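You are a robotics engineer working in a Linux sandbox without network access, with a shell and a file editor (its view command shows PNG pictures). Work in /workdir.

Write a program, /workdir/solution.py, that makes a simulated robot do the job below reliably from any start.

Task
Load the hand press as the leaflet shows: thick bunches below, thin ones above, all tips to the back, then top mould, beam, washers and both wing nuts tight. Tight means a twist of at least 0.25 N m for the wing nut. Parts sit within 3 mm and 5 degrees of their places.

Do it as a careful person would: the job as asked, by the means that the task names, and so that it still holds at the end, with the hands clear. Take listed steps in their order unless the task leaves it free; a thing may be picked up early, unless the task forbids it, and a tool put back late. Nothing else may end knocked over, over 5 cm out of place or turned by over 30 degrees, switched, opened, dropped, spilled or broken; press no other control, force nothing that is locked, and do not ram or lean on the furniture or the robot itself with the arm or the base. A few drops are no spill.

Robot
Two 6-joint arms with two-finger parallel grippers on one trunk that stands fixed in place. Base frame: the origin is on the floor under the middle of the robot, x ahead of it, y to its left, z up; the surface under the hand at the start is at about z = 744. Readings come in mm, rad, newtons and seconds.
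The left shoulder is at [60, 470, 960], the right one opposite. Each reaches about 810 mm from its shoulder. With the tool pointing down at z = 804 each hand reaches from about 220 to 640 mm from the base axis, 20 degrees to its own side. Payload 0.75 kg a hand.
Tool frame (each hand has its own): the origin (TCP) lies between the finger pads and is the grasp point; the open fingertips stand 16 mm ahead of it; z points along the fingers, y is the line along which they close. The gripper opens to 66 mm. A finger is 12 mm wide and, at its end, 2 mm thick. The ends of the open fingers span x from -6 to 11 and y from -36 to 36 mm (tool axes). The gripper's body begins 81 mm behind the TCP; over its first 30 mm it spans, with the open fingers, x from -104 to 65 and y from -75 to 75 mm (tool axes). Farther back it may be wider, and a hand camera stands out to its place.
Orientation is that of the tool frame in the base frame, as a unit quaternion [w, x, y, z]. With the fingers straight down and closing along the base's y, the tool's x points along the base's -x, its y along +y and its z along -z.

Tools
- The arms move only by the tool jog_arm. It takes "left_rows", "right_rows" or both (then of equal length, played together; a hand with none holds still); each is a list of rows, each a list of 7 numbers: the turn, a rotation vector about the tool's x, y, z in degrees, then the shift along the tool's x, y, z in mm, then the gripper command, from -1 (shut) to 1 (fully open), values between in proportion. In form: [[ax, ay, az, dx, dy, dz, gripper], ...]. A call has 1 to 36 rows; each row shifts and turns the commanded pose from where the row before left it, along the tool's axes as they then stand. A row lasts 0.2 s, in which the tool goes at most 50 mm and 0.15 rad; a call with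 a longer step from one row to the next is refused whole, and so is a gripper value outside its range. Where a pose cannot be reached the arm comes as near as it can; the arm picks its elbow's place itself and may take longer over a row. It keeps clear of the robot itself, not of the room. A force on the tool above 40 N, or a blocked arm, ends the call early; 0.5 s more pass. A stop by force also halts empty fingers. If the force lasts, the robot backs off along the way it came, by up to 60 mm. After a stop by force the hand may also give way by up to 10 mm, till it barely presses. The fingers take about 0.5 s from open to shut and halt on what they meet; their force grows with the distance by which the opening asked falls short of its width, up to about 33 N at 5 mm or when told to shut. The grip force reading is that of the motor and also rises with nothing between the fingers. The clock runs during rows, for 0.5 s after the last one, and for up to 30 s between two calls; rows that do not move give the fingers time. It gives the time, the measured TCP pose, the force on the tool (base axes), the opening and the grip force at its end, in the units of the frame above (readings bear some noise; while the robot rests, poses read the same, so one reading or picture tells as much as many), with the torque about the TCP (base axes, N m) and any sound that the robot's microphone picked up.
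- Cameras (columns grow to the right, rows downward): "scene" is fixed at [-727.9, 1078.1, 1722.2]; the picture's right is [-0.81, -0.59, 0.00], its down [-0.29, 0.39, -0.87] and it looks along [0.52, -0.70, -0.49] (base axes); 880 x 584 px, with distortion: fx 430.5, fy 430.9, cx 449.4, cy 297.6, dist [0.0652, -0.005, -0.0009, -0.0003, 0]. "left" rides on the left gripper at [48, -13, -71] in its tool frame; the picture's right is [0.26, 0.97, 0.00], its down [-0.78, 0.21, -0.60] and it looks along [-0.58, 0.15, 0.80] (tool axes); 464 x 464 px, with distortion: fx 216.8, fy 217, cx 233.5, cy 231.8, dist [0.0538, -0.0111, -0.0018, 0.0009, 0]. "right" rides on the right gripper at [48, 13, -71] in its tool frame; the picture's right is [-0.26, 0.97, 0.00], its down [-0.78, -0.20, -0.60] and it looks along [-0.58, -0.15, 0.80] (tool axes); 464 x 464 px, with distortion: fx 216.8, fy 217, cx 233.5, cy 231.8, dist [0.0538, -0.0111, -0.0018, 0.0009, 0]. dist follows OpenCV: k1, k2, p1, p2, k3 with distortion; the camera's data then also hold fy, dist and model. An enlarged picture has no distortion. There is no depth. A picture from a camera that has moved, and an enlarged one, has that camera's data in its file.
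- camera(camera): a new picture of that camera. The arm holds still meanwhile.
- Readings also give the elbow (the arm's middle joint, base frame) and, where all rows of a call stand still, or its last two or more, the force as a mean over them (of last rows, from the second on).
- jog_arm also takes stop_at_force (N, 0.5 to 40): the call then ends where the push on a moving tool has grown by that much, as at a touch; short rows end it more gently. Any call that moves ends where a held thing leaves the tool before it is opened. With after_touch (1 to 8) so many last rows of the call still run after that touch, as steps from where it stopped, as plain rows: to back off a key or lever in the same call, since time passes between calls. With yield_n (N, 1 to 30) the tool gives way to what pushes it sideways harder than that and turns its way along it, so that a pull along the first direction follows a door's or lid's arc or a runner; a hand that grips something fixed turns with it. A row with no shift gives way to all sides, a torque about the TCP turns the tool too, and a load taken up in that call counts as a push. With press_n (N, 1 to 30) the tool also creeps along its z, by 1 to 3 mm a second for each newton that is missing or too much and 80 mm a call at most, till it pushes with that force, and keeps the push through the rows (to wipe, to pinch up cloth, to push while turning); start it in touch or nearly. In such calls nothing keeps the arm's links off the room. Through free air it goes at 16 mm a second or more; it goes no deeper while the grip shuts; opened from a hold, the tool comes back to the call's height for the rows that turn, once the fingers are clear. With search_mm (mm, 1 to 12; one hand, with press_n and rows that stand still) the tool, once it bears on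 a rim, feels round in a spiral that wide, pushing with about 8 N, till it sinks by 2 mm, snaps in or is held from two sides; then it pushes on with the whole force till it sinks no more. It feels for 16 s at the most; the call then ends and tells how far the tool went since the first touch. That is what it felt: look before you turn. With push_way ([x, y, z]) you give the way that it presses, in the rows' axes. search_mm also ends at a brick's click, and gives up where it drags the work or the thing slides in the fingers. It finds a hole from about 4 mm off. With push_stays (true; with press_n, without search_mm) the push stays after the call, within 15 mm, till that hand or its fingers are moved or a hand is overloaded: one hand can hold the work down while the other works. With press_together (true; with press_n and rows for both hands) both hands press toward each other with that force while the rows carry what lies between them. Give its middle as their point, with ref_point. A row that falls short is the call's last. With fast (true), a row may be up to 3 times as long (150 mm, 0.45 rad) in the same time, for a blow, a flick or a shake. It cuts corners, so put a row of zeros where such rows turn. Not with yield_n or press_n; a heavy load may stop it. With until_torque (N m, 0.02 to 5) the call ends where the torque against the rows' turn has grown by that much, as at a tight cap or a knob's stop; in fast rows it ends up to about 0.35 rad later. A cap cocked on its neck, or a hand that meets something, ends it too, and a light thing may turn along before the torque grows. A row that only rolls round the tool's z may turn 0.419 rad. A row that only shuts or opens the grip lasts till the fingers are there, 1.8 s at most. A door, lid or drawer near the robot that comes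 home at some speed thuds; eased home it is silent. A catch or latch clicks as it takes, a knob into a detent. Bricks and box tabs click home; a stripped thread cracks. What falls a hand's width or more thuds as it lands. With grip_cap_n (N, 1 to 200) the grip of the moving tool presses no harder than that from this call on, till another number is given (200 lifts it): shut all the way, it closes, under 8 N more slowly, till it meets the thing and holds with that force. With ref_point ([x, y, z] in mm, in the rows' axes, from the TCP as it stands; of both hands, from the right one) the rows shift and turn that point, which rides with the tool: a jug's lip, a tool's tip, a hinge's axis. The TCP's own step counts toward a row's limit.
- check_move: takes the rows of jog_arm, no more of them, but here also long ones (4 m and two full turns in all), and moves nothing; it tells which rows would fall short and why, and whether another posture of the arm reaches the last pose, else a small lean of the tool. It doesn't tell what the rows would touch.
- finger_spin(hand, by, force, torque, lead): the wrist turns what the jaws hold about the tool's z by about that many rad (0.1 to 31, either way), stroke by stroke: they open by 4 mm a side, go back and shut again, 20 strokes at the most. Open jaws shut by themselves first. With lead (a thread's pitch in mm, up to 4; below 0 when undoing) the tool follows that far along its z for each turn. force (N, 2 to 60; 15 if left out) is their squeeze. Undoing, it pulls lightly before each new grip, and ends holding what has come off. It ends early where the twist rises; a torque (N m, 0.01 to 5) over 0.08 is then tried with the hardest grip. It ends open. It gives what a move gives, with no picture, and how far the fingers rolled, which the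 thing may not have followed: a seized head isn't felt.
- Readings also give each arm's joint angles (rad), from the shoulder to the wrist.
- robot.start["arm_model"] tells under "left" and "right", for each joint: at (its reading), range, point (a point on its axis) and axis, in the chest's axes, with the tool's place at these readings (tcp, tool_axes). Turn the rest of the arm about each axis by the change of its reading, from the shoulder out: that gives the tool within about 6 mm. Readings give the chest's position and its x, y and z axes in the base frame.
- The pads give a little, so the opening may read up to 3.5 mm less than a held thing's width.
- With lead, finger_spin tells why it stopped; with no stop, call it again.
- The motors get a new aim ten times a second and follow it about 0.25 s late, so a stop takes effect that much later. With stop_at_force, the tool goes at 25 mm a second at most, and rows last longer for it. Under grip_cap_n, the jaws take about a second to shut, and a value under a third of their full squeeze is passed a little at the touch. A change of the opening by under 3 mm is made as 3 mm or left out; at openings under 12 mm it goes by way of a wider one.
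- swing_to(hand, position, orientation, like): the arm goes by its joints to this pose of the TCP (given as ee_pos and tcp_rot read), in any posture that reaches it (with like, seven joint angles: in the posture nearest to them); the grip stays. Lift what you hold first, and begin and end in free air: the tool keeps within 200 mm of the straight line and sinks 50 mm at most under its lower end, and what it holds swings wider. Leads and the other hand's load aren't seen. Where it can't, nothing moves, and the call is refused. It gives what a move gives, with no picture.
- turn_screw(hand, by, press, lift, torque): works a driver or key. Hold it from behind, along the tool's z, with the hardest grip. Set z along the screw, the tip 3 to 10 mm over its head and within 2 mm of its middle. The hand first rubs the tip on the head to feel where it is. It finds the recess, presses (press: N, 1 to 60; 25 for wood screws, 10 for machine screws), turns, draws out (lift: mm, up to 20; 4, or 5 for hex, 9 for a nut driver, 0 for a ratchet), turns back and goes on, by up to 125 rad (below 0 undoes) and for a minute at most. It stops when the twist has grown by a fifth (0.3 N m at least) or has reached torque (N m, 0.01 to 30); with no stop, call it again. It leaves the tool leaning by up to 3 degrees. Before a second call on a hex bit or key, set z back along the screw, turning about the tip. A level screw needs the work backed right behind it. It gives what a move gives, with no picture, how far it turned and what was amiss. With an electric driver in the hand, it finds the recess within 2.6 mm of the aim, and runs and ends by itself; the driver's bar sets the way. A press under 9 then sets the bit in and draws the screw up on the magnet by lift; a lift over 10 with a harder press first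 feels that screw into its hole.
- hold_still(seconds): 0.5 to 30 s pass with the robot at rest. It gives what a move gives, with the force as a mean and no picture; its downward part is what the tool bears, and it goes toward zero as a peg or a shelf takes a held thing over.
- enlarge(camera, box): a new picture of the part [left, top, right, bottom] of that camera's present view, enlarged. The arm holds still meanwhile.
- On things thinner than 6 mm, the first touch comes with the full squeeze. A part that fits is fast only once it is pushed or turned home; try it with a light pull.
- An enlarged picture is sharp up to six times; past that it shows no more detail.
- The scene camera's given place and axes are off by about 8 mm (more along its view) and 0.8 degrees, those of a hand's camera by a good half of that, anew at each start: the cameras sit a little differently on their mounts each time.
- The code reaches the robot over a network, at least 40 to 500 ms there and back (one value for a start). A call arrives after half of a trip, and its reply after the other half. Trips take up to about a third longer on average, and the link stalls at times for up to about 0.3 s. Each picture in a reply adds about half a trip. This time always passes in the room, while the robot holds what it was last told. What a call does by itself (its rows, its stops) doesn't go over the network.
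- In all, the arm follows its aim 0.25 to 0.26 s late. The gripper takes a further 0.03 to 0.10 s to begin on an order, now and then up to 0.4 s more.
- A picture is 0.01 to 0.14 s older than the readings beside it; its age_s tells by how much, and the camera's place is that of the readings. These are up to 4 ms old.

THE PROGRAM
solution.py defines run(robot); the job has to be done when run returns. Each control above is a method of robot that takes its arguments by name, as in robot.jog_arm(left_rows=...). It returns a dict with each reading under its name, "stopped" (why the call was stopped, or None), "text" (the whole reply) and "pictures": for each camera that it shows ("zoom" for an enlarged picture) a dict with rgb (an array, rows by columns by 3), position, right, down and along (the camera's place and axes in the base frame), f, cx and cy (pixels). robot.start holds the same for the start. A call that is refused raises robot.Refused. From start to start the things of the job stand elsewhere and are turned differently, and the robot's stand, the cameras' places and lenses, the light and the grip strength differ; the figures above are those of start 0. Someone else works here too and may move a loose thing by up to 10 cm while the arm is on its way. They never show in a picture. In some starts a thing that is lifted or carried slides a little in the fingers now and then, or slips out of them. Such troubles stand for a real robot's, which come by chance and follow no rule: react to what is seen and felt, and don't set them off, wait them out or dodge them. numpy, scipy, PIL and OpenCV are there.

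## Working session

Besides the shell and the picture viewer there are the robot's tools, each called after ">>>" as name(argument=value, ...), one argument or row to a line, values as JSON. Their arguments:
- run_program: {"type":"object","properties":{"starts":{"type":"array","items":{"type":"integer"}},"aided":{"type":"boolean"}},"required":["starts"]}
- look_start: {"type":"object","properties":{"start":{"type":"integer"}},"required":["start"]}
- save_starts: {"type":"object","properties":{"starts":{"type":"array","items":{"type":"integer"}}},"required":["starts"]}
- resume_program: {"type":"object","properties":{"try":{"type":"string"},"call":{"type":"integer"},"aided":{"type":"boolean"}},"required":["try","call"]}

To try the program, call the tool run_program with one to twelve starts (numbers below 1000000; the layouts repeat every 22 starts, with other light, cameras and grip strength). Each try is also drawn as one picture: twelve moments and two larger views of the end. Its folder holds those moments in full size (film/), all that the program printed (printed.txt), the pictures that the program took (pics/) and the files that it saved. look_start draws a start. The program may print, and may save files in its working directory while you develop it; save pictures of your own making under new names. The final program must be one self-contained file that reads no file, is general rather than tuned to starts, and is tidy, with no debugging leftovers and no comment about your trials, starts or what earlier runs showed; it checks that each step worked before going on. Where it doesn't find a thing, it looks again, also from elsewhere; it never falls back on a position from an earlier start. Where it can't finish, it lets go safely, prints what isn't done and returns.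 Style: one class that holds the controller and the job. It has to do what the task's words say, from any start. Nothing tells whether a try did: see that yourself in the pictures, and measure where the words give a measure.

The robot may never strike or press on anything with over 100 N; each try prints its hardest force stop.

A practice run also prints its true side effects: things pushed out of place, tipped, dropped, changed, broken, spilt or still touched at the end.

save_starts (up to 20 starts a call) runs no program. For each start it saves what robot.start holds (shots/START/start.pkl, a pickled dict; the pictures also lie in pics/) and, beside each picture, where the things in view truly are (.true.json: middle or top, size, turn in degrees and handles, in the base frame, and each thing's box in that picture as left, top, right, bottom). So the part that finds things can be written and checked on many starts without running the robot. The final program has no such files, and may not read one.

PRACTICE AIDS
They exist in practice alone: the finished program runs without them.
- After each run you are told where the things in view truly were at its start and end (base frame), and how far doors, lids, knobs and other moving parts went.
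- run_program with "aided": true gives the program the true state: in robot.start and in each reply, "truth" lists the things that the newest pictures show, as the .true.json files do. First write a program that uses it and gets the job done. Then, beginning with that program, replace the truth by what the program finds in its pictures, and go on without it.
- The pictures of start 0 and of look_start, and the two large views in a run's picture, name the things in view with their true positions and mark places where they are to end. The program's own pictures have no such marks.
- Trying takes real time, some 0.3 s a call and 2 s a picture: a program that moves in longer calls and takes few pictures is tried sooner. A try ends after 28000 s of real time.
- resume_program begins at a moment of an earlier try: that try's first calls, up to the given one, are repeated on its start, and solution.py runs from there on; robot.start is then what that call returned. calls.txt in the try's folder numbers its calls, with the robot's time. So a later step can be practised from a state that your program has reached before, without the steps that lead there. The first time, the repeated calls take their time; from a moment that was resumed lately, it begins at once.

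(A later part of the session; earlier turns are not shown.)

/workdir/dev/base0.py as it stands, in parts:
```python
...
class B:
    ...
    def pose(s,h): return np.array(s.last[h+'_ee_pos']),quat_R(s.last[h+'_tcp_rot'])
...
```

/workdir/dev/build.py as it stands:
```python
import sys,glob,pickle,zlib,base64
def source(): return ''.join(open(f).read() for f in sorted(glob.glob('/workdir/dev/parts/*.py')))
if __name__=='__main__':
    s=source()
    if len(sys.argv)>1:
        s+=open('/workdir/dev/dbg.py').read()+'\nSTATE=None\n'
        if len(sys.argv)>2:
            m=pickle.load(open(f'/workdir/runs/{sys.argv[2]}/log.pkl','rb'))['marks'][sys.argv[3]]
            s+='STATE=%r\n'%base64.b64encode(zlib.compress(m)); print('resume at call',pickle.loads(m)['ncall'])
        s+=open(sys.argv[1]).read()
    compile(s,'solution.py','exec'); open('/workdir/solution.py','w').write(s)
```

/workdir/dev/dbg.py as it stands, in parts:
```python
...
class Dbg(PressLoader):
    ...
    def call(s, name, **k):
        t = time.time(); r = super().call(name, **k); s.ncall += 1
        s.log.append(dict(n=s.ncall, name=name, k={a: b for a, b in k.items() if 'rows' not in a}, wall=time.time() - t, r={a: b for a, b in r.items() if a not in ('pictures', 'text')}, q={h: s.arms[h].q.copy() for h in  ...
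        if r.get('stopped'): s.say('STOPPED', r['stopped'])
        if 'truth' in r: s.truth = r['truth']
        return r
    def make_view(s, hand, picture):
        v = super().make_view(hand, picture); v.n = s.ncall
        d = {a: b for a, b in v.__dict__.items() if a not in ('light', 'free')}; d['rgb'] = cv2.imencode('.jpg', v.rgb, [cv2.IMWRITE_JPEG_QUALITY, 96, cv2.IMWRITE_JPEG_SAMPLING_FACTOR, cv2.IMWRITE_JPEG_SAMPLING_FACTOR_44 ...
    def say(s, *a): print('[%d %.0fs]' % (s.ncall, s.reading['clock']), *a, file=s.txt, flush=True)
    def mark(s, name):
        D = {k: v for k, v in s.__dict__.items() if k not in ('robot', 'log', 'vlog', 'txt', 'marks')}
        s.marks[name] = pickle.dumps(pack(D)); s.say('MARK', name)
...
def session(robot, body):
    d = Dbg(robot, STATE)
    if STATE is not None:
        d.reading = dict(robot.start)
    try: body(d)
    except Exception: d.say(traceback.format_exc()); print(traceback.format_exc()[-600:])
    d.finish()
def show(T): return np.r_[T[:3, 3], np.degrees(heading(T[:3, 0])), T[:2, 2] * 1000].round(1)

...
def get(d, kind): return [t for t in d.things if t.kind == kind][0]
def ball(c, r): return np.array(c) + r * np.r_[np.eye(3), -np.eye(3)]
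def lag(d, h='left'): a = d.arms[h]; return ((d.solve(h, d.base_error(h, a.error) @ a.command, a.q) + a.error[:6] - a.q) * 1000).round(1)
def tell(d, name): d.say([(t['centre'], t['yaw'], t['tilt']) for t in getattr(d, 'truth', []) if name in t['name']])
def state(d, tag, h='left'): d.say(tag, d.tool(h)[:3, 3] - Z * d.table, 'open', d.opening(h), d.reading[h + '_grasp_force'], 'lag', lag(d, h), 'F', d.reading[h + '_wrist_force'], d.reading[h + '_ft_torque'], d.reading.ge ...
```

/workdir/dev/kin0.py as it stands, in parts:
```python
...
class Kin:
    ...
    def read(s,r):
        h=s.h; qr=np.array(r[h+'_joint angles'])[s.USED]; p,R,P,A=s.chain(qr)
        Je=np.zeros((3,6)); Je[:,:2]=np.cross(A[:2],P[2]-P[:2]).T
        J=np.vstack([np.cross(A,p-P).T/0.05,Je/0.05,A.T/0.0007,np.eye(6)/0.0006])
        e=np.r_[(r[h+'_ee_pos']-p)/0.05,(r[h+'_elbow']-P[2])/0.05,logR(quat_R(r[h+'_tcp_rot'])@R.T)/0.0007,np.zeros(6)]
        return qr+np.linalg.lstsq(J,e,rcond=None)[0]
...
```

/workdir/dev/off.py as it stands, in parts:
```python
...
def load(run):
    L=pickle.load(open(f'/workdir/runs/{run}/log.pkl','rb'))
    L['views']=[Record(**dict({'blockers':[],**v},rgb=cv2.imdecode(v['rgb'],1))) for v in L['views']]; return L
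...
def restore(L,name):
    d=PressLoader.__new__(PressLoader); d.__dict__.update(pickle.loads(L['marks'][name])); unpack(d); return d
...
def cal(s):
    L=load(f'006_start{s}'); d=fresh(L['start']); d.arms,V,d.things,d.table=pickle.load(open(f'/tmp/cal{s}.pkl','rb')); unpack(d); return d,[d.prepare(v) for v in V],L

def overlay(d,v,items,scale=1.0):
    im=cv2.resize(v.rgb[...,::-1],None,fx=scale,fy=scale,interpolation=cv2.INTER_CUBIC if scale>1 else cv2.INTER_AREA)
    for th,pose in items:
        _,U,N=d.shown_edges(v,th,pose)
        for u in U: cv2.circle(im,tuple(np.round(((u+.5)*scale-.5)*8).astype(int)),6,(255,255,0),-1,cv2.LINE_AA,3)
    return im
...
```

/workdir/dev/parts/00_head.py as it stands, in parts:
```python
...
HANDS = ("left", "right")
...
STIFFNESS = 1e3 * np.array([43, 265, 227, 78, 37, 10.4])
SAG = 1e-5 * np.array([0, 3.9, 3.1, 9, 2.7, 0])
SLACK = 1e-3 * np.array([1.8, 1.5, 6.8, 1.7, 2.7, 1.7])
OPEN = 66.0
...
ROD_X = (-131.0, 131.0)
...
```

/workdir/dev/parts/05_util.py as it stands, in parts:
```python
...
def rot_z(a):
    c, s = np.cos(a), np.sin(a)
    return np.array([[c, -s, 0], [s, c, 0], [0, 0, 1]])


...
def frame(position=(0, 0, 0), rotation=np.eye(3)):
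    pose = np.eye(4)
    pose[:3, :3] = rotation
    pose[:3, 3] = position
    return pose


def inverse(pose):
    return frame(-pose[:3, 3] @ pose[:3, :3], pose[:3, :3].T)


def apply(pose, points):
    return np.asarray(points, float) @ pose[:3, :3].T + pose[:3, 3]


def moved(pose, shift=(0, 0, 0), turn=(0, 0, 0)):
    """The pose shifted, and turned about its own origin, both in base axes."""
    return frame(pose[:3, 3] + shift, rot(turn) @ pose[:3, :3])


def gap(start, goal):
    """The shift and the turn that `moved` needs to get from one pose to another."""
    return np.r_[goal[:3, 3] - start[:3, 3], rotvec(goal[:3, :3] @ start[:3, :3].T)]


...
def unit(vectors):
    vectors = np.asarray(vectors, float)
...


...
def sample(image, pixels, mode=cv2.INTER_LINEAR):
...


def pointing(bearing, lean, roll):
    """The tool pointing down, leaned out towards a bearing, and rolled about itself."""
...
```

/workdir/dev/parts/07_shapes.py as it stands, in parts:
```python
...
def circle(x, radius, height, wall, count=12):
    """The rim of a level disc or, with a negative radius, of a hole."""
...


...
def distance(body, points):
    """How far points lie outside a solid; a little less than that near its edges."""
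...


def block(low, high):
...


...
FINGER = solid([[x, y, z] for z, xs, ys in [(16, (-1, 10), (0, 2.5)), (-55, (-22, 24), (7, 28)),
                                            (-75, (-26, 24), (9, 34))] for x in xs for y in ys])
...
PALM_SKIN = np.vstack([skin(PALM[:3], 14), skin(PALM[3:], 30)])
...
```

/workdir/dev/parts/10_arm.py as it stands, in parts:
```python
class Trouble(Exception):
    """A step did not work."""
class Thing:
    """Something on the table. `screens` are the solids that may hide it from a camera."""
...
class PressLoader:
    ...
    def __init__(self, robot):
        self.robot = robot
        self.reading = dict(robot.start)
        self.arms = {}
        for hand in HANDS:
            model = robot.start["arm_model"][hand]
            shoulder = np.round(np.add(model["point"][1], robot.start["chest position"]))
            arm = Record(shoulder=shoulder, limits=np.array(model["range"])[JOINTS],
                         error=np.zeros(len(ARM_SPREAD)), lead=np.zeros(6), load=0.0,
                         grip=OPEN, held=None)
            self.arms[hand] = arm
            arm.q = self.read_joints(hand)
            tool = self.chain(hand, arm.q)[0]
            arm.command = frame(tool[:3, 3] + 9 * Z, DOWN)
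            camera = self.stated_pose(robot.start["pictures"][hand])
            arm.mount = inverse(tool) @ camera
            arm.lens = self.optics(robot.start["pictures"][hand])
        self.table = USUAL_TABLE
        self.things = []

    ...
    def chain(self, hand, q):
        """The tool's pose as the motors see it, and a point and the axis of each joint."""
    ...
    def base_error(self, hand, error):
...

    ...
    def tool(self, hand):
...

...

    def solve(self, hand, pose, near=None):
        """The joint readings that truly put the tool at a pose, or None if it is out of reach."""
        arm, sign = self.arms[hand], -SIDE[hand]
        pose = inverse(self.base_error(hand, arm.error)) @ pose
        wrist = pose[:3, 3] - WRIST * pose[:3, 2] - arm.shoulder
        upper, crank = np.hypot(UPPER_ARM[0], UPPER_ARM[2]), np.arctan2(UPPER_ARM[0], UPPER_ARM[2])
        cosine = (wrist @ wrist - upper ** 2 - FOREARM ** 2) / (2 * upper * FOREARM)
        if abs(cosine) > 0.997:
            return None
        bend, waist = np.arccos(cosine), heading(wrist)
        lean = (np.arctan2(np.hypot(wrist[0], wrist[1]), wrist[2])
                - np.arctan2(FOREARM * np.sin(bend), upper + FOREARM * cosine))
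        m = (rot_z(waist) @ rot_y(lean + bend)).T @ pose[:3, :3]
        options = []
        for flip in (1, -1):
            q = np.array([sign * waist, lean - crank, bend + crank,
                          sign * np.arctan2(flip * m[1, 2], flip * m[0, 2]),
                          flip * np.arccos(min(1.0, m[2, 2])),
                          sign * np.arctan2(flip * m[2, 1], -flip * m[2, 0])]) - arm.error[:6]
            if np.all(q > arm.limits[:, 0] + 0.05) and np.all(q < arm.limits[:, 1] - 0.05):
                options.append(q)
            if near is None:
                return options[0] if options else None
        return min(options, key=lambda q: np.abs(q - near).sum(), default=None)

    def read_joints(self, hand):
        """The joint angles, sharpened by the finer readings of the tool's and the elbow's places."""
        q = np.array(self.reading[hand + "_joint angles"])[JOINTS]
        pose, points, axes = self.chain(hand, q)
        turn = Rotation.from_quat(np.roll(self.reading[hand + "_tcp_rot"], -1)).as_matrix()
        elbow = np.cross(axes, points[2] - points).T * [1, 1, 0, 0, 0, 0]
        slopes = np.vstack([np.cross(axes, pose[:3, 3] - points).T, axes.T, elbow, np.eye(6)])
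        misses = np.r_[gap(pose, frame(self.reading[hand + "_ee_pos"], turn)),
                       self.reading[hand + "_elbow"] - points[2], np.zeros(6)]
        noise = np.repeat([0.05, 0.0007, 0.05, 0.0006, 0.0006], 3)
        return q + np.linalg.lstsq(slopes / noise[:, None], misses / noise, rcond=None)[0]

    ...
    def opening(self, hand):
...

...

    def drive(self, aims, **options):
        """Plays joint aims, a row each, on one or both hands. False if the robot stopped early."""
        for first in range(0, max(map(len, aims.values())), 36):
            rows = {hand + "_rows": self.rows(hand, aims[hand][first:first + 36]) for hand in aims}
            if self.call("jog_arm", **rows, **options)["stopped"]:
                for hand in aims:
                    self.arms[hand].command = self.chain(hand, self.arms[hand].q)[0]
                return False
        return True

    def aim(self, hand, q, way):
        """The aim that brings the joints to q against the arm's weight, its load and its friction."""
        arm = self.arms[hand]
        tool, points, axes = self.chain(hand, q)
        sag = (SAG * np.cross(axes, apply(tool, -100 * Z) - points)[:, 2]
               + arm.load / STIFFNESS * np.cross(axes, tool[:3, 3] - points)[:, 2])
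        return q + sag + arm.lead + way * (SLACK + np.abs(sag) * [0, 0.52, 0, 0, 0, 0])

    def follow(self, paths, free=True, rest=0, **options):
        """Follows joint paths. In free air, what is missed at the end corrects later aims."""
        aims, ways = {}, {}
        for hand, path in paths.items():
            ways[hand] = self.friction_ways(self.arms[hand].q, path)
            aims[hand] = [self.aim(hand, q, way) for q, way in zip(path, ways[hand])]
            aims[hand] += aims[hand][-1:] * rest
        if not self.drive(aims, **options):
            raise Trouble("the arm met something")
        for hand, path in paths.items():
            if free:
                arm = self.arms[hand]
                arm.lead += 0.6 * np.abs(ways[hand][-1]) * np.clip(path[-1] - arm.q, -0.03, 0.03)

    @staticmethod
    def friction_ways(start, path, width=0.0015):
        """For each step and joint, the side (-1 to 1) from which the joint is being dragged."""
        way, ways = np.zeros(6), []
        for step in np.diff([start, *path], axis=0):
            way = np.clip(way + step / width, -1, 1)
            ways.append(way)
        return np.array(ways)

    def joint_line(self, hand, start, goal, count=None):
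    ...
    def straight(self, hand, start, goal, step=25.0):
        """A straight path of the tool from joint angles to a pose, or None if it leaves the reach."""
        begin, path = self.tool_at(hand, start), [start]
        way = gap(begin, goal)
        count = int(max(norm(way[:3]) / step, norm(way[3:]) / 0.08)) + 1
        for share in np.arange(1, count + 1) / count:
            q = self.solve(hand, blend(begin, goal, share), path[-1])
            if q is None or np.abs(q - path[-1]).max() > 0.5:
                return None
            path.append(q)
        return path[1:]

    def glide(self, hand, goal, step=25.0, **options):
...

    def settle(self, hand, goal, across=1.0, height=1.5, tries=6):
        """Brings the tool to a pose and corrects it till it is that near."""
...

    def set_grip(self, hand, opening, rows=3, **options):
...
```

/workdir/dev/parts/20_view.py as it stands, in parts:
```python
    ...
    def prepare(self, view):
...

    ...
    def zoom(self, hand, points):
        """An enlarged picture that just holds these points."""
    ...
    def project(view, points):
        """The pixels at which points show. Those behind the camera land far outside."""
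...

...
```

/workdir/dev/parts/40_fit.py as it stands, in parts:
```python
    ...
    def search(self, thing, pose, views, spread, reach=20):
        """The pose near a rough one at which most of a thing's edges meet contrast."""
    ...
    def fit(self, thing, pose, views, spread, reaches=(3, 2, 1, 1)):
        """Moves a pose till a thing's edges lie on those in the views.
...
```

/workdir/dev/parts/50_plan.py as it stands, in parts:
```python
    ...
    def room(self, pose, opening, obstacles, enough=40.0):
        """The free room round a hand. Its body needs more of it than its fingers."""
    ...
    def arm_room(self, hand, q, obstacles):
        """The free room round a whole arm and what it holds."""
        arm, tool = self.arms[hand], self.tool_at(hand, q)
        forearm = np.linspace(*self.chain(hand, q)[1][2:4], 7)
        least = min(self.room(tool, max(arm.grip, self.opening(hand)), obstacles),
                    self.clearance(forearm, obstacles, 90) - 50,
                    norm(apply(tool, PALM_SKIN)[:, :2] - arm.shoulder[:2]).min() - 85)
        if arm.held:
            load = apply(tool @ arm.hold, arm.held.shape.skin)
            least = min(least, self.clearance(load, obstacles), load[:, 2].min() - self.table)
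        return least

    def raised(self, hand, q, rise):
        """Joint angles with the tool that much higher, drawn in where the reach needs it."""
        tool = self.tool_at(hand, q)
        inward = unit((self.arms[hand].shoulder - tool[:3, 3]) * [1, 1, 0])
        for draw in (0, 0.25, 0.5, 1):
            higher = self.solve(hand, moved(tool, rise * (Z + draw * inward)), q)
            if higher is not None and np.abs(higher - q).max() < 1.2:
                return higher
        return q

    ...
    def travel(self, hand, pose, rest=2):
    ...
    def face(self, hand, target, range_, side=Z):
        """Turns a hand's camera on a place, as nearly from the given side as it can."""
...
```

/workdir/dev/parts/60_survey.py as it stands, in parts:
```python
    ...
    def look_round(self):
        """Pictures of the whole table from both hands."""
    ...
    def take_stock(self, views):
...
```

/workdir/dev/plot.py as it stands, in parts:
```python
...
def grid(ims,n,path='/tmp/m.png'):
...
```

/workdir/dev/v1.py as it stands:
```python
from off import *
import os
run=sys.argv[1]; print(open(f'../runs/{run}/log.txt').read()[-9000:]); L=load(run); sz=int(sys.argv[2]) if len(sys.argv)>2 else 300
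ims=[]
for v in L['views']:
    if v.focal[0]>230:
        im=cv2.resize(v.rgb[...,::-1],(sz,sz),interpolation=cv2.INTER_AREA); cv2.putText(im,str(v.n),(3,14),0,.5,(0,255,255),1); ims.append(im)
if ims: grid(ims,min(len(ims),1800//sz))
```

```bash
cd /workdir/dev
cat > c3.py <<'E'
from off import *
ims=[]
d,V,L=cal(4)
for v in V:
    P=np.array([[150,y,820] for y in range(-600,601,50)]); u=d.project(v,P); n=(sample(v.free,u[None],0)>0).sum()
    if n<5: continue
    im=(255*(v.rgb[...,::-1]/255.)**0.5).astype(np.uint8)
    for x,z,c in [(160,833,(0,255,0)),(160,783,(0,0,255))]:
        for u in d.project(v,[[x,y,z] for y in range(-600,601,20)]): cv2.circle(im,tuple(np.clip(np.round(u),-999,999).astype(int)),1,c,-1)
    ims.append(im)
grid(ims[:8],4)
E
python3 c3.py
```

```text
(no output)
```

View /tmp/m.png

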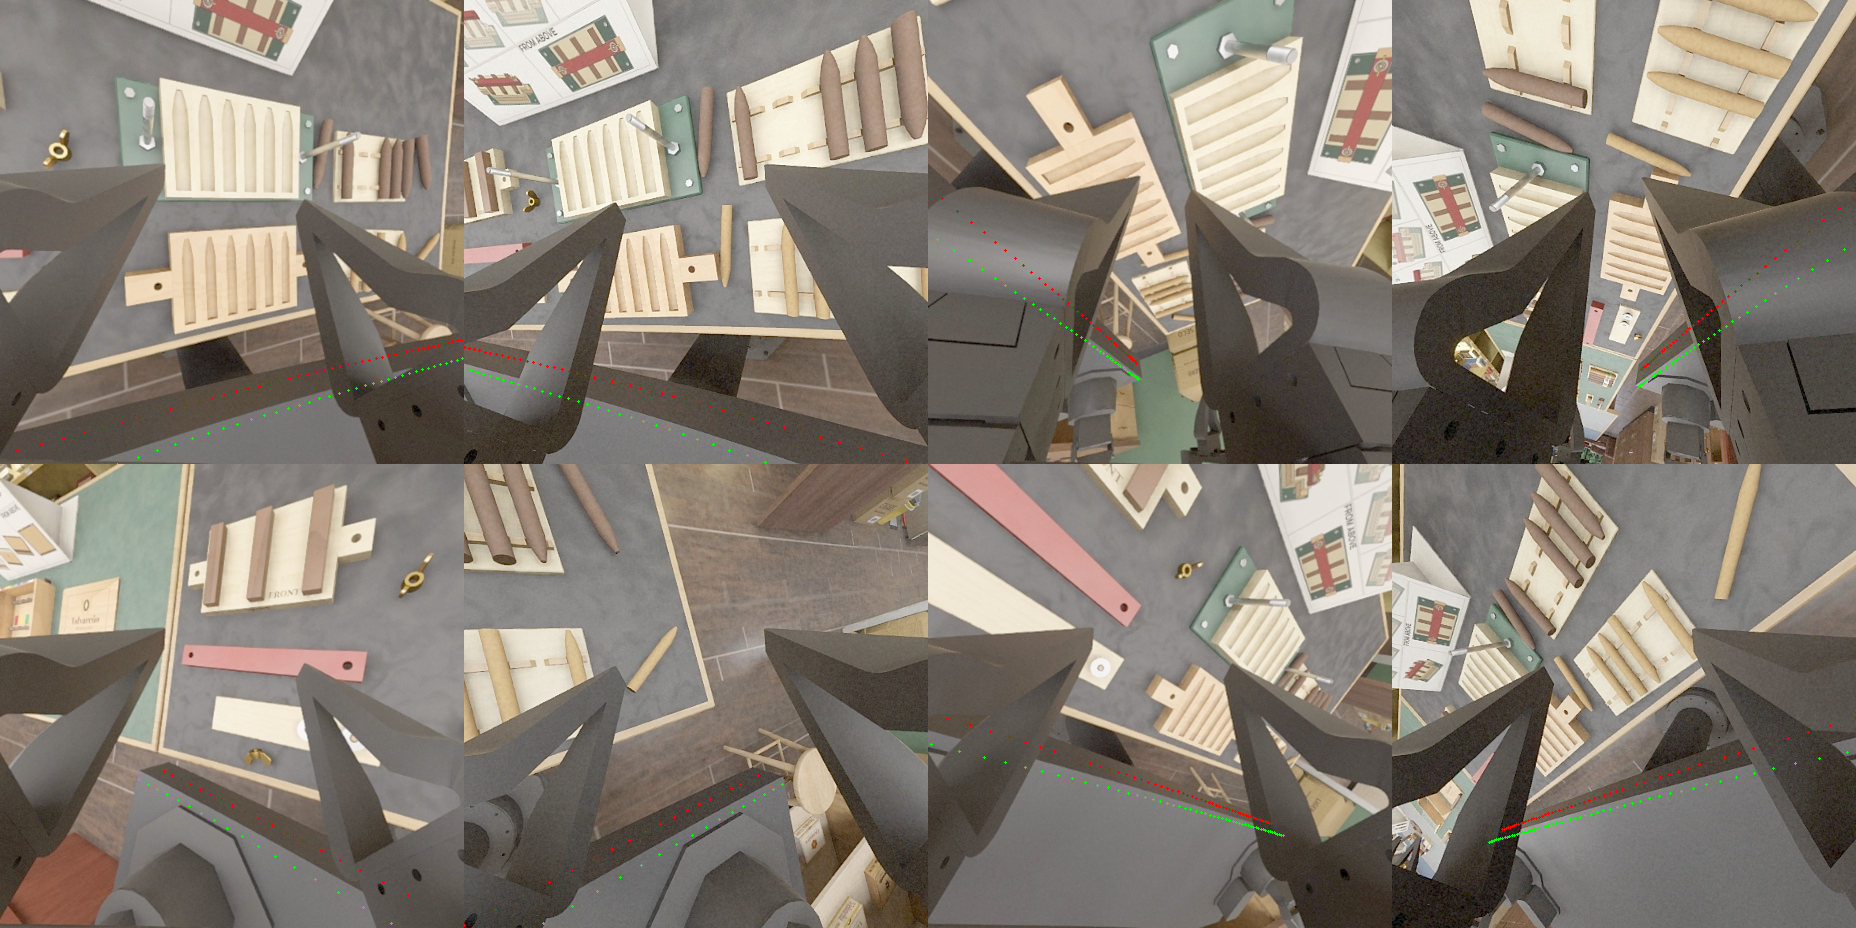

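```bash
cd /workdir/dev; python3 - <<'E'
p='parts/10_arm.py'; s=open(p).read()
s=s.replace("lead=np.zeros(6), ","").replace("q + sag + arm.lead + way","q + sag + way")
a=s.index("    def drive("); b=s.index("    def aim(")
s=s[:a]+'''    def drive(self, aims, **options):
        """Plays joint aims, a row each, on one or both hands."""
        for first in range(0, max(map(len, aims.values())), 36):
            rows = {hand + "_rows": self.rows(hand, aims[hand][first:first + 36]) for hand in aims}
            reply = self.call("jog_arm", **rows, **options)
            if reply["stopped"] or "out of reach" in reply["text"]:
                for hand in aims:
                    arm = self.arms[hand]
                    arm.command = self.chain(hand, self.aim(hand, arm.q, 0))[0]
                raise Trouble(reply["stopped"] or "the arm fell short")

'''+s[b:]
a=s.index("        if not self.drive(aims"); b=s.index("    @staticmethod\n    def friction_ways")
s=s[:a]+'''        self.drive(aims, **options)
        for hand, path in paths.items():
            if free:
                arm, aim = self.arms[hand], aims[hand][-1]
                miss = 0.6 * np.abs(ways[hand][-1]) * np.clip(path[-1] - arm.q, -0.03, 0.03)
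                arm.command = arm.command @ inverse(self.chain(hand, aim)[0]) @ self.chain(hand, aim - miss)[0]

'''+s[b:]
open(p,'w').write(s)
open('parts/07_shapes.py','a').write("PLATFORM = block((-200, -612, 745), (172, 612, 848))\n\n")
p='parts/50_plan.py'; s=open(p).read()
s=s.replace("        least = min(self.room(tool, max(arm.grip, self.opening(hand)), obstacles),\n","        opening = max(arm.grip, self.opening(hand))\n        least = min(self.room(tool, opening, [*obstacles, PLATFORM]),\n                    distance(PLATFORM, apply(self.chain(hand, q)[0], PALM_SKIN)).min() - 6,\n")
open(p,'w').write(s)
p='parts/00_head.py'; s=open(p).read(); s=s.replace("[0, 3.9, 3.1","[0, 4.3, 3.1").replace("[1.8, 1.5, 6.8","[1.8, 2.0, 6.8"); open(p,'w').write(s)
p='dbg.py'; s=open(p).read()
s=s.replace("        if 'truth' in r:","        odd = {a: b for a, b in r.items() if not a.startswith(('left_', 'right_', 'chest', 'clock', 'truth', 'text', 'pictures', 'stopped', 'taken')) and 'joints allow' not in a}\n        if odd and name != 'enlarge': s.say('ODD', odd)\n        if 'truth' in r:")
s=s.replace(", d.reading.get('sound', ''))",")")
open(p,'w').write(s)
E
cat > t3.py <<'E'
def watch(d,n,tag,rod=0):
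    P=get(d,'press').pose; v=d.zoom('right',ball(n.pose[:3,3]+8*Z,34)); f=d.fit(n,d.search(n,n.pose,[v],[1,1,1.5,.02,.02,.1],8),[v],[.5,.5,2,.03,.03,.2],(1.5,1,.5)); d.vlog[-1]['fit']=f.pose
    d.say(tag,'nut',show(inverse(P@frame([ROD_X[rod],0,130]))@f.pose),'%.2f'%f.share,'hand says',show(inverse(P@frame([ROD_X[rod],0,130]))@n.pose)); return f.pose
def body(d):
    V=[d.make_view(h,d.robot.start['pictures'][h]) for h in HANDS]+d.look_round(); d.take_stock(V); d.mark('surveyed')
    A=d.arms['left']; P=get(d,'press').pose; n=Thing('wing nut',frame([496.3,307.1,d.table],rot_z(np.radians(159)))); d.things.append(n)
    top=apply(P,[-131,0,130]); d.face('right',top,380,unit([-0.2,-1,0.3]))
    R=pointing(np.pi,0.6,0); low=(FINGER.corners@R.T)[:,2].min(); c=R@[4,0,12]; H=frame([-c[0],0,2.5-low],R)
    d.travel('left',moved(n.pose@H,45*Z)); v=d.zoom('left',ball(n.pose[:3,3]+10*Z,32)); f=d.fit(n,d.search(n,n.pose,[v],[2,2,.3,0,0,.05],8),[v],[3,3,.3,.003,.003,.1],(1.5,1,.5)); d.say(show(f.pose),f.share); n.pose=f.pose
    G=n.pose@H; A.grip=36; d.settle('left',moved(G,12*Z)); d.settle('left',G,.7,.8); d.set_grip('left',0,5); state(d,'shut')
    A.held=n; A.hold=inverse(d.tool('left'))@n.pose; A.hold[1,3]=0; d.glide('left',moved(G,50*Z))
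    T=frame(top,rot_z(np.radians(180+10))); d.travel('left',moved(T,30*Z)@inverse(A.hold)); d.settle('left',moved(T,10*Z)@inverse(A.hold))
    n.pose=d.tool('left')@A.hold; vs=[d.zoom(h,ball(n.pose[:3,3]+5*Z,34)) for h in HANDS]; f=d.fit(n,n.pose,vs,[2,2,2,.05,.05,.05],(2,1.5,1,.5)); d.say('hold',gap(n.pose,f.pose),f.share); A.hold=inverse(d.tool('left'))@f.pose
    d.settle('left',moved(T,3*Z)@inverse(A.hold),.6,1); n.pose=d.tool('left')@A.hold; watch(d,n,'over'); d.mark('over')
    d.glide('left',moved(T,-8*Z)@inverse(A.hold),3,free=False,rest=2); state(d,'down'); n.pose=d.tool('left')@A.hold; watch(d,n,'down')
    for a in (20,40,60,80,100):
        d.glide('left',moved(T,-8*Z,-np.radians(a)*Z)@inverse(A.hold),3,free=False,rest=2); state(d,a); n.pose=d.tool('left')@A.hold; watch(d,n,a)
    d.mark('turned')
    d.glide('left',moved(d.tool('left'),8*Z),3,free=False,rest=2); state(d,'pull'); n.pose=d.tool('left')@A.hold; watch(d,n,'pull')
def run(robot): session(robot,body)
E
python3 build.py t3.py
```

```text
(no output)
```

>>> run_program(
  starts=[4],
  aided=true,
)

```text
start 4: the program ran to its end; ended at 75 s after 35 calls; force stops 0; side effects: none; picture: runs/011_start4/film.png
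truly, at the start (base frame, mm): middle mould middle [345.0, 57.0, 749.0], turned -84.0 degrees; top mould middle [542.0, 510.0, 752.0], turned -84.0 degrees; press beam middle [382.0, 485.0, 745.0], turned -87.0 degrees; thick bunch middle [558.0, -164.0, 754.0], turned 6.0 degrees; thick bunch middle [570.0, -103.0, 746.0], turned 174.0 degrees; thick bunch middle [604.0, -417.0, 746.0], turned -158.0 degrees; thick bunch middle [569.0, -272.0, 754.0], turned 6.0 degrees; thick bunch middle [573.0, -308.0, 754.0], turned 6.0 degrees; thick bunch middle [577.0, -343.0, 754.0], turned -174.0 degrees; thin bunch middle [393.0, -470.0, 744.0], turned -46.0 degrees; thin bunch middle [364.0, -217.0, 752.0], turned 2.0 degrees; thin bunch middle [365.0, -253.0, 752.0], turned 2.0 degrees; thin bunch middle [366.0, -289.0, 752.0], turned -178.0 degrees; thin bunch middle [394.0, -127.0, 744.0], turned 176.0 degrees; thin bunch middle [368.0, -361.0, 752.0], turned 2.0 degrees; press washer middle [294.0, 384.0, 753.0], turned -85.0 degrees
truly, at the end (base frame, mm): middle mould middle [345.0, 57.0, 749.0], turned -84.0 degrees; top mould middle [542.0, 510.0, 752.0], turned -84.0 degrees; press beam middle [382.0, 485.0, 745.0], turned -87.0 degrees; thick bunch middle [558.0, -164.0, 754.0], turned 6.0 degrees; thick bunch middle [570.0, -103.0, 746.0], turned 174.0 degrees; thick bunch middle [604.0, -417.0, 746.0], turned -158.0 degrees; thick bunch middle [569.0, -272.0, 754.0], turned 6.0 degrees; thick bunch middle [573.0, -308.0, 754.0], turned 6.0 degrees; thick bunch middle [577.0, -343.0, 754.0], turned -174.0 degrees; thin bunch middle [393.0, -470.0, 744.0], turned -46.0 degrees; thin bunch middle [364.0, -217.0, 752.0], turned 2.0 degrees; thin bunch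 middle [365.0, -253.0, 752.0], turned 2.0 degrees; thin bunch middle [366.0, -289.0, 752.0], turned -178.0 degrees; thin bunch middle [394.0, -127.0, 744.0], turned 176.0 degrees; thin bunch middle [368.0, -361.0, 752.0], turned 2.0 degrees; press washer middle [294.0, 384.0, 753.0], turned -85.0 degrees
Traceback (most recent call last):
  File "solution.py", line 1043, in session
    try: body(d)
         ~~~~^^^
  File "solution.py", line 1075, in body
    G=n.pose@H; A.grip=36; d.settle('left',moved(G,12*Z)); d.settle('left',G,.7,.8); d.set_grip('left',0,5); state(d,'shut')
                           ~~~~~~~~^^^^^^^^^^^^^^^^^^^^^^
  File "solution.py", line 511, in settle
    self.glide(hand, goal, 12, rest=1)
    ~~~~~~~~~~^^^^^^^^^^^^^^^^^^^^^^^^
  File "solution.py", line 502, in glide
    raise Trouble("a pose is out of reach")
<run_path>.Trouble: a pose is out of reach
```

```bash
cd /workdir/dev; python3 v1.py 011_start4 | head -3; python3 -c "
from off import *
L=load('011_start4'); d=restore(L,'surveyed')
for l in L['log'][32:]: print(l['q'])
v=d.prepare(L['views'][-1]); n=Thing('wing nut',frame([496.3,307.1,d.table],rot_z(np.radians(159))))
p=d.search(n,n.pose,[v],[2,2,.3,0,0,.05],8); print(show(p)); f=d.fit(n,p,[v],[3,3,.3,.003,.003,.1],(1.5,1,.5)); print(show(f.pose))
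grid([overlay(d,v,[(n,n.pose)]),overlay(d,v,[(n,f.pose)])],2)
"
```

```text
[32 54s] MARK surveyed
[35 74s] [495.9 307.8 736.5 157.8  -0.3  -1.2] 0.8571428571428571
[35 74s] Traceback (most recent call last):
{'left': array([ 0.33,  0.06,  1.96, -0.43,  0.29, -2.28]), 'right': array([ 0.53,  0.54,  1.19,  1.02,  1.02, -2.55])}
{'left': array([ 0.37,  0.42,  2.1 ,  0.23,  0.02, -0.36]), 'right': array([ 0.53,  0.54,  1.19,  1.02,  1.02, -2.55])}
{'left': array([ 0.37,  0.42,  2.1 ,  0.23,  0.02, -0.36]), 'right': array([ 0.53,  0.54,  1.19,  1.02,  1.02, -2.55])}
[495.88 307.79 736.52 157.93   0.     0.  ]
[495.95 307.79 736.46 157.84  -0.33  -1.15]
```

View /tmp/m.png

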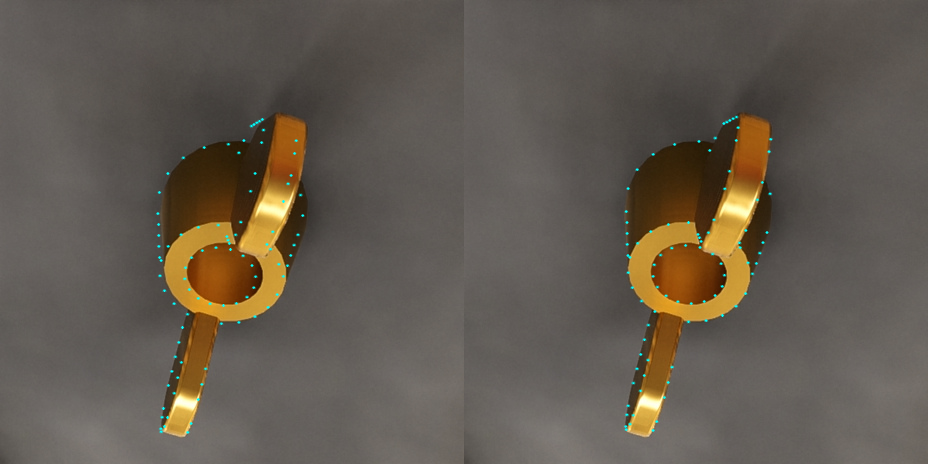

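```bash
cd /workdir/dev; python3 - <<'E'
p='parts/10_arm.py'; s=open(p).read()
a=s.index("        options = []\n        for flip"); b=s.index("    def read_joints")
s=s[:a]+'''        q = np.array([sign * waist, lean - crank, bend + crank, sign * np.arctan2(m[1, 2], m[0, 2]),
                      np.arccos(min(1.0, m[2, 2])), sign * np.arctan2(m[2, 1], -m[2, 0])]) - arm.error[:6]
        within = np.all(q > arm.limits[:, 0] + 0.08) and np.all(q < arm.limits[:, 1] - 0.08)
        return q if within and q[4] > 0.15 else None

'''+s[b:]
s=s.replace("def solve(self, hand, pose, near=None)","def solve(self, hand, pose)").replace("share), path[-1])","share))")
open(p,'w').write(s)
p='parts/50_plan.py'; s=open(p).read(); s=s.replace("inward)), q)","inward)))"); open(p,'w').write(s)
p='dbg.py'; s=open(p).read(); s=s.replace("a = d.arms[h]; return ((d.solve(h, d.base_error(h, a.error) @ a.command, a.q) + a.error[:6] - a.q) * 1000).round(1)","a = d.arms[h]; T, p, x = d.chain(h, a.q); return (np.linalg.solve(np.vstack([np.cross(x, T[:3, 3] - p).T, x.T]), gap(T, a.command)) * 1000).round(0)").replace("; print(traceback.format_exc()[-600:])","; print(traceback.format_exc()[-80:])"); open(p,'w').write(s)
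E
sed -i 's/R=pointing(np.pi,0.6,0)/R=pointing(0,0.6,np.pi)/; s/np.radians(180+10)/np.radians(-70)/; s/(20,40,60,80,100)/(15,30,45,60)/' t3.py; python3 build.py t3.py
```

```text
(no output)
```

>>> run_program(
  starts=[4],
  aided=true,
)

```text
start 4: the program ran to its end; ended at 75 s after 35 calls; force stops 0; side effects: none; picture: runs/012_start4/film.png
truly, at the start (base frame, mm): middle mould middle [345.0, 57.0, 749.0], turned -84.0 degrees; top mould middle [542.0, 510.0, 752.0], turned -84.0 degrees; press beam middle [382.0, 485.0, 745.0], turned -87.0 degrees; thick bunch middle [558.0, -164.0, 754.0], turned 6.0 degrees; thick bunch middle [570.0, -103.0, 746.0], turned 174.0 degrees; thick bunch middle [604.0, -417.0, 746.0], turned -158.0 degrees; thick bunch middle [569.0, -272.0, 754.0], turned 6.0 degrees; thick bunch middle [573.0, -308.0, 754.0], turned 6.0 degrees; thick bunch middle [577.0, -343.0, 754.0], turned -174.0 degrees; thin bunch middle [393.0, -470.0, 744.0], turned -46.0 degrees; thin bunch middle [364.0, -217.0, 752.0], turned 2.0 degrees; thin bunch middle [365.0, -253.0, 752.0], turned 2.0 degrees; thin bunch middle [366.0, -289.0, 752.0], turned -178.0 degrees; thin bunch middle [394.0, -127.0, 744.0], turned 176.0 degrees; thin bunch middle [368.0, -361.0, 752.0], turned 2.0 degrees; press washer middle [294.0, 384.0, 753.0], turned -85.0 degrees
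truly, at the end (base frame, mm): middle mould middle [345.0, 57.0, 749.0], turned -84.0 degrees; top mould middle [542.0, 510.0, 752.0], turned -84.0 degrees; press beam middle [382.0, 485.0, 745.0], turned -87.0 degrees; thick bunch middle [558.0, -164.0, 754.0], turned 6.0 degrees; thick bunch middle [570.0, -103.0, 746.0], turned 174.0 degrees; thick bunch middle [604.0, -417.0, 746.0], turned -158.0 degrees; thick bunch middle [569.0, -272.0, 754.0], turned 6.0 degrees; thick bunch middle [573.0, -308.0, 754.0], turned 6.0 degrees; thick bunch middle [577.0, -343.0, 754.0], turned -174.0 degrees; thin bunch middle [393.0, -470.0, 744.0], turned -46.0 degrees; thin bunch middle [364.0, -217.0, 752.0], turned 2.0 degrees; thin bunch middle [365.0, -253.0, 752.0], turned 2.0 degrees; thin bunch middle [366.0, -289.0, 752.0], turned -178.0 degrees; thin bunch middle [394.0, -127.0, 744.0], turned 176.0 degrees; thin bunch middle [368.0, -361.0, 752.0], turned 2.0 degrees; press washer middle [294.0, 384.0, 753.0], turned -85.0 degrees
se Trouble("a pose is out of reach")
<run_path>.Trouble: a pose is out of reach
```

```bash
cd /workdir/dev; ls -la . parts; wc -l parts/*
```

```text
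.:
total 68588
drwxr-xr-x 3 agent agent     4096 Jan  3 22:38 .
drwxr-xr-x 7 agent agent     4096 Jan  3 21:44 ..
-rw-r--r-- 1 agent agent 67570944 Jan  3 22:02 V5.pkl
-rw-r--r-- 1 agent agent      679 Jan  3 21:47 a1.py
-rw-r--r-- 1 agent agent      986 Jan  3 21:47 a2.py
-rw-r--r-- 1 agent agent      513 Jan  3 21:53 a3.py
-rw-r--r-- 1 agent agent     2267 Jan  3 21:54 a4.py
-rw-r--r-- 1 agent agent     1383 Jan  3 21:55 a5.py
-rw-r--r-- 1 agent agent      474 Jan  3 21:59 a6.py
-rw-r--r-- 1 agent agent     1099 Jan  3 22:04 a7.py
-rw-r--r-- 1 agent agent     1296 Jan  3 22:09 a8.py
-rw-r--r-- 1 agent agent     1081 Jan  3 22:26 a9.py
-rw-r--r-- 1 agent agent     1757 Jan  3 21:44 base0.py
-rw-r--r-- 1 agent agent      616 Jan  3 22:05 build.py
-rw-r--r-- 1 agent agent      607 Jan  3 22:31 c1.py
-rw-r--r-- 1 agent agent      485 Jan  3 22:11 c2.py
-rw-r--r-- 1 agent agent      478 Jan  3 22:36 c3.py
-rw-r--r-- 1 agent agent     1125 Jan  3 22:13 c4.py
-rw-r--r-- 1 agent agent      661 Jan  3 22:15 c5.py
-rw-r--r-- 1 agent agent     1088 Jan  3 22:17 c6.py
-rw-r--r-- 1 agent agent      320 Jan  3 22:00 cal0_0.5.npy
-rw-r--r-- 1 agent agent      320 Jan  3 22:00 cal0_0.npy
-rw-r--r-- 1 agent agent     3682 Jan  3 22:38 dbg.py
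-rw-r--r-- 1 agent agent     1358 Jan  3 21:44 e1.py
-rw-r--r-- 1 agent agent     1239 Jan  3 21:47 e2.py
-rw-r--r-- 1 agent agent     3345 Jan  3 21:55 e3.py
-rw-r--r-- 1 agent agent     3340 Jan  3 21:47 kin0.py
-rw-r--r-- 1 agent agent        0 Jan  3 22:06 log.txt
-rw-r--r-- 1 agent agent      704 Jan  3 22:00 m2.py
-rw-r--r-- 1 agent agent     4463 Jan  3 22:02 m3.py
-rw-r--r-- 1 agent agent     1069 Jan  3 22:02 m4.py
-rw-r--r-- 1 agent agent     1304 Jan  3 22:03 m5.py
-rw-r--r-- 1 agent agent     2723 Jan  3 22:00 meas.py
-rw-r--r-- 1 agent agent     2067 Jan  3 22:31 off.py
drwxr-xr-x 2 agent agent     4096 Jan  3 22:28 parts
-rw-r--r-- 1 agent agent     1295 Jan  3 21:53 plot.py
-rw-r--r-- 1 agent agent     4799 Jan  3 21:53 sfm.py
-rw-r--r-- 1 agent agent  1215937 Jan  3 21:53 sfm_004_start0.pkl
-rw-r--r-- 1 agent agent  1267593 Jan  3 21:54 sfm_004_start6.pkl
-rw-r--r-- 1 agent agent     1329 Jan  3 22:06 t1.py
-rw-r--r-- 1 agent agent     1054 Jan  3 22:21 t2.py
-rw-r--r-- 1 agent agent     2260 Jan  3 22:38 t3.py
-rw-r--r-- 1 agent agent      396 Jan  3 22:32 v1.py

parts:
total 76
drwxr-xr-x 2 agent agent  4096 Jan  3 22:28 .
drwxr-xr-x 3 agent agent  4096 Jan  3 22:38 ..
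-rw-r--r-- 1 agent agent  2369 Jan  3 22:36 00_head.py
-rw-r--r-- 1 agent agent  2544 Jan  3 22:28 05_util.py
-rw-r--r-- 1 agent agent  6936 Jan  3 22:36 07_shapes.py
-rw-r--r-- 1 agent agent 10022 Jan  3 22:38 10_arm.py
-rw-r--r-- 1 agent agent  4563 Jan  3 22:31 20_view.py
-rw-r--r-- 1 agent agent  7353 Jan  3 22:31 30_calib.py
-rw-r--r-- 1 agent agent  9223 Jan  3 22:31 40_fit.py
-rw-r--r-- 1 agent agent  5594 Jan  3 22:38 50_plan.py
-rw-r--r-- 1 agent agent  1550 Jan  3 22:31 60_survey.py
   57 parts/00_head.py
   98 parts/05_util.py
  152 parts/07_shapes.py
  203 parts/10_arm.py
   91 parts/20_view.py
  120 parts/30_calib.py
  149 parts/40_fit.py
  105 parts/50_plan.py
   29 parts/60_survey.py
 1004 total
```

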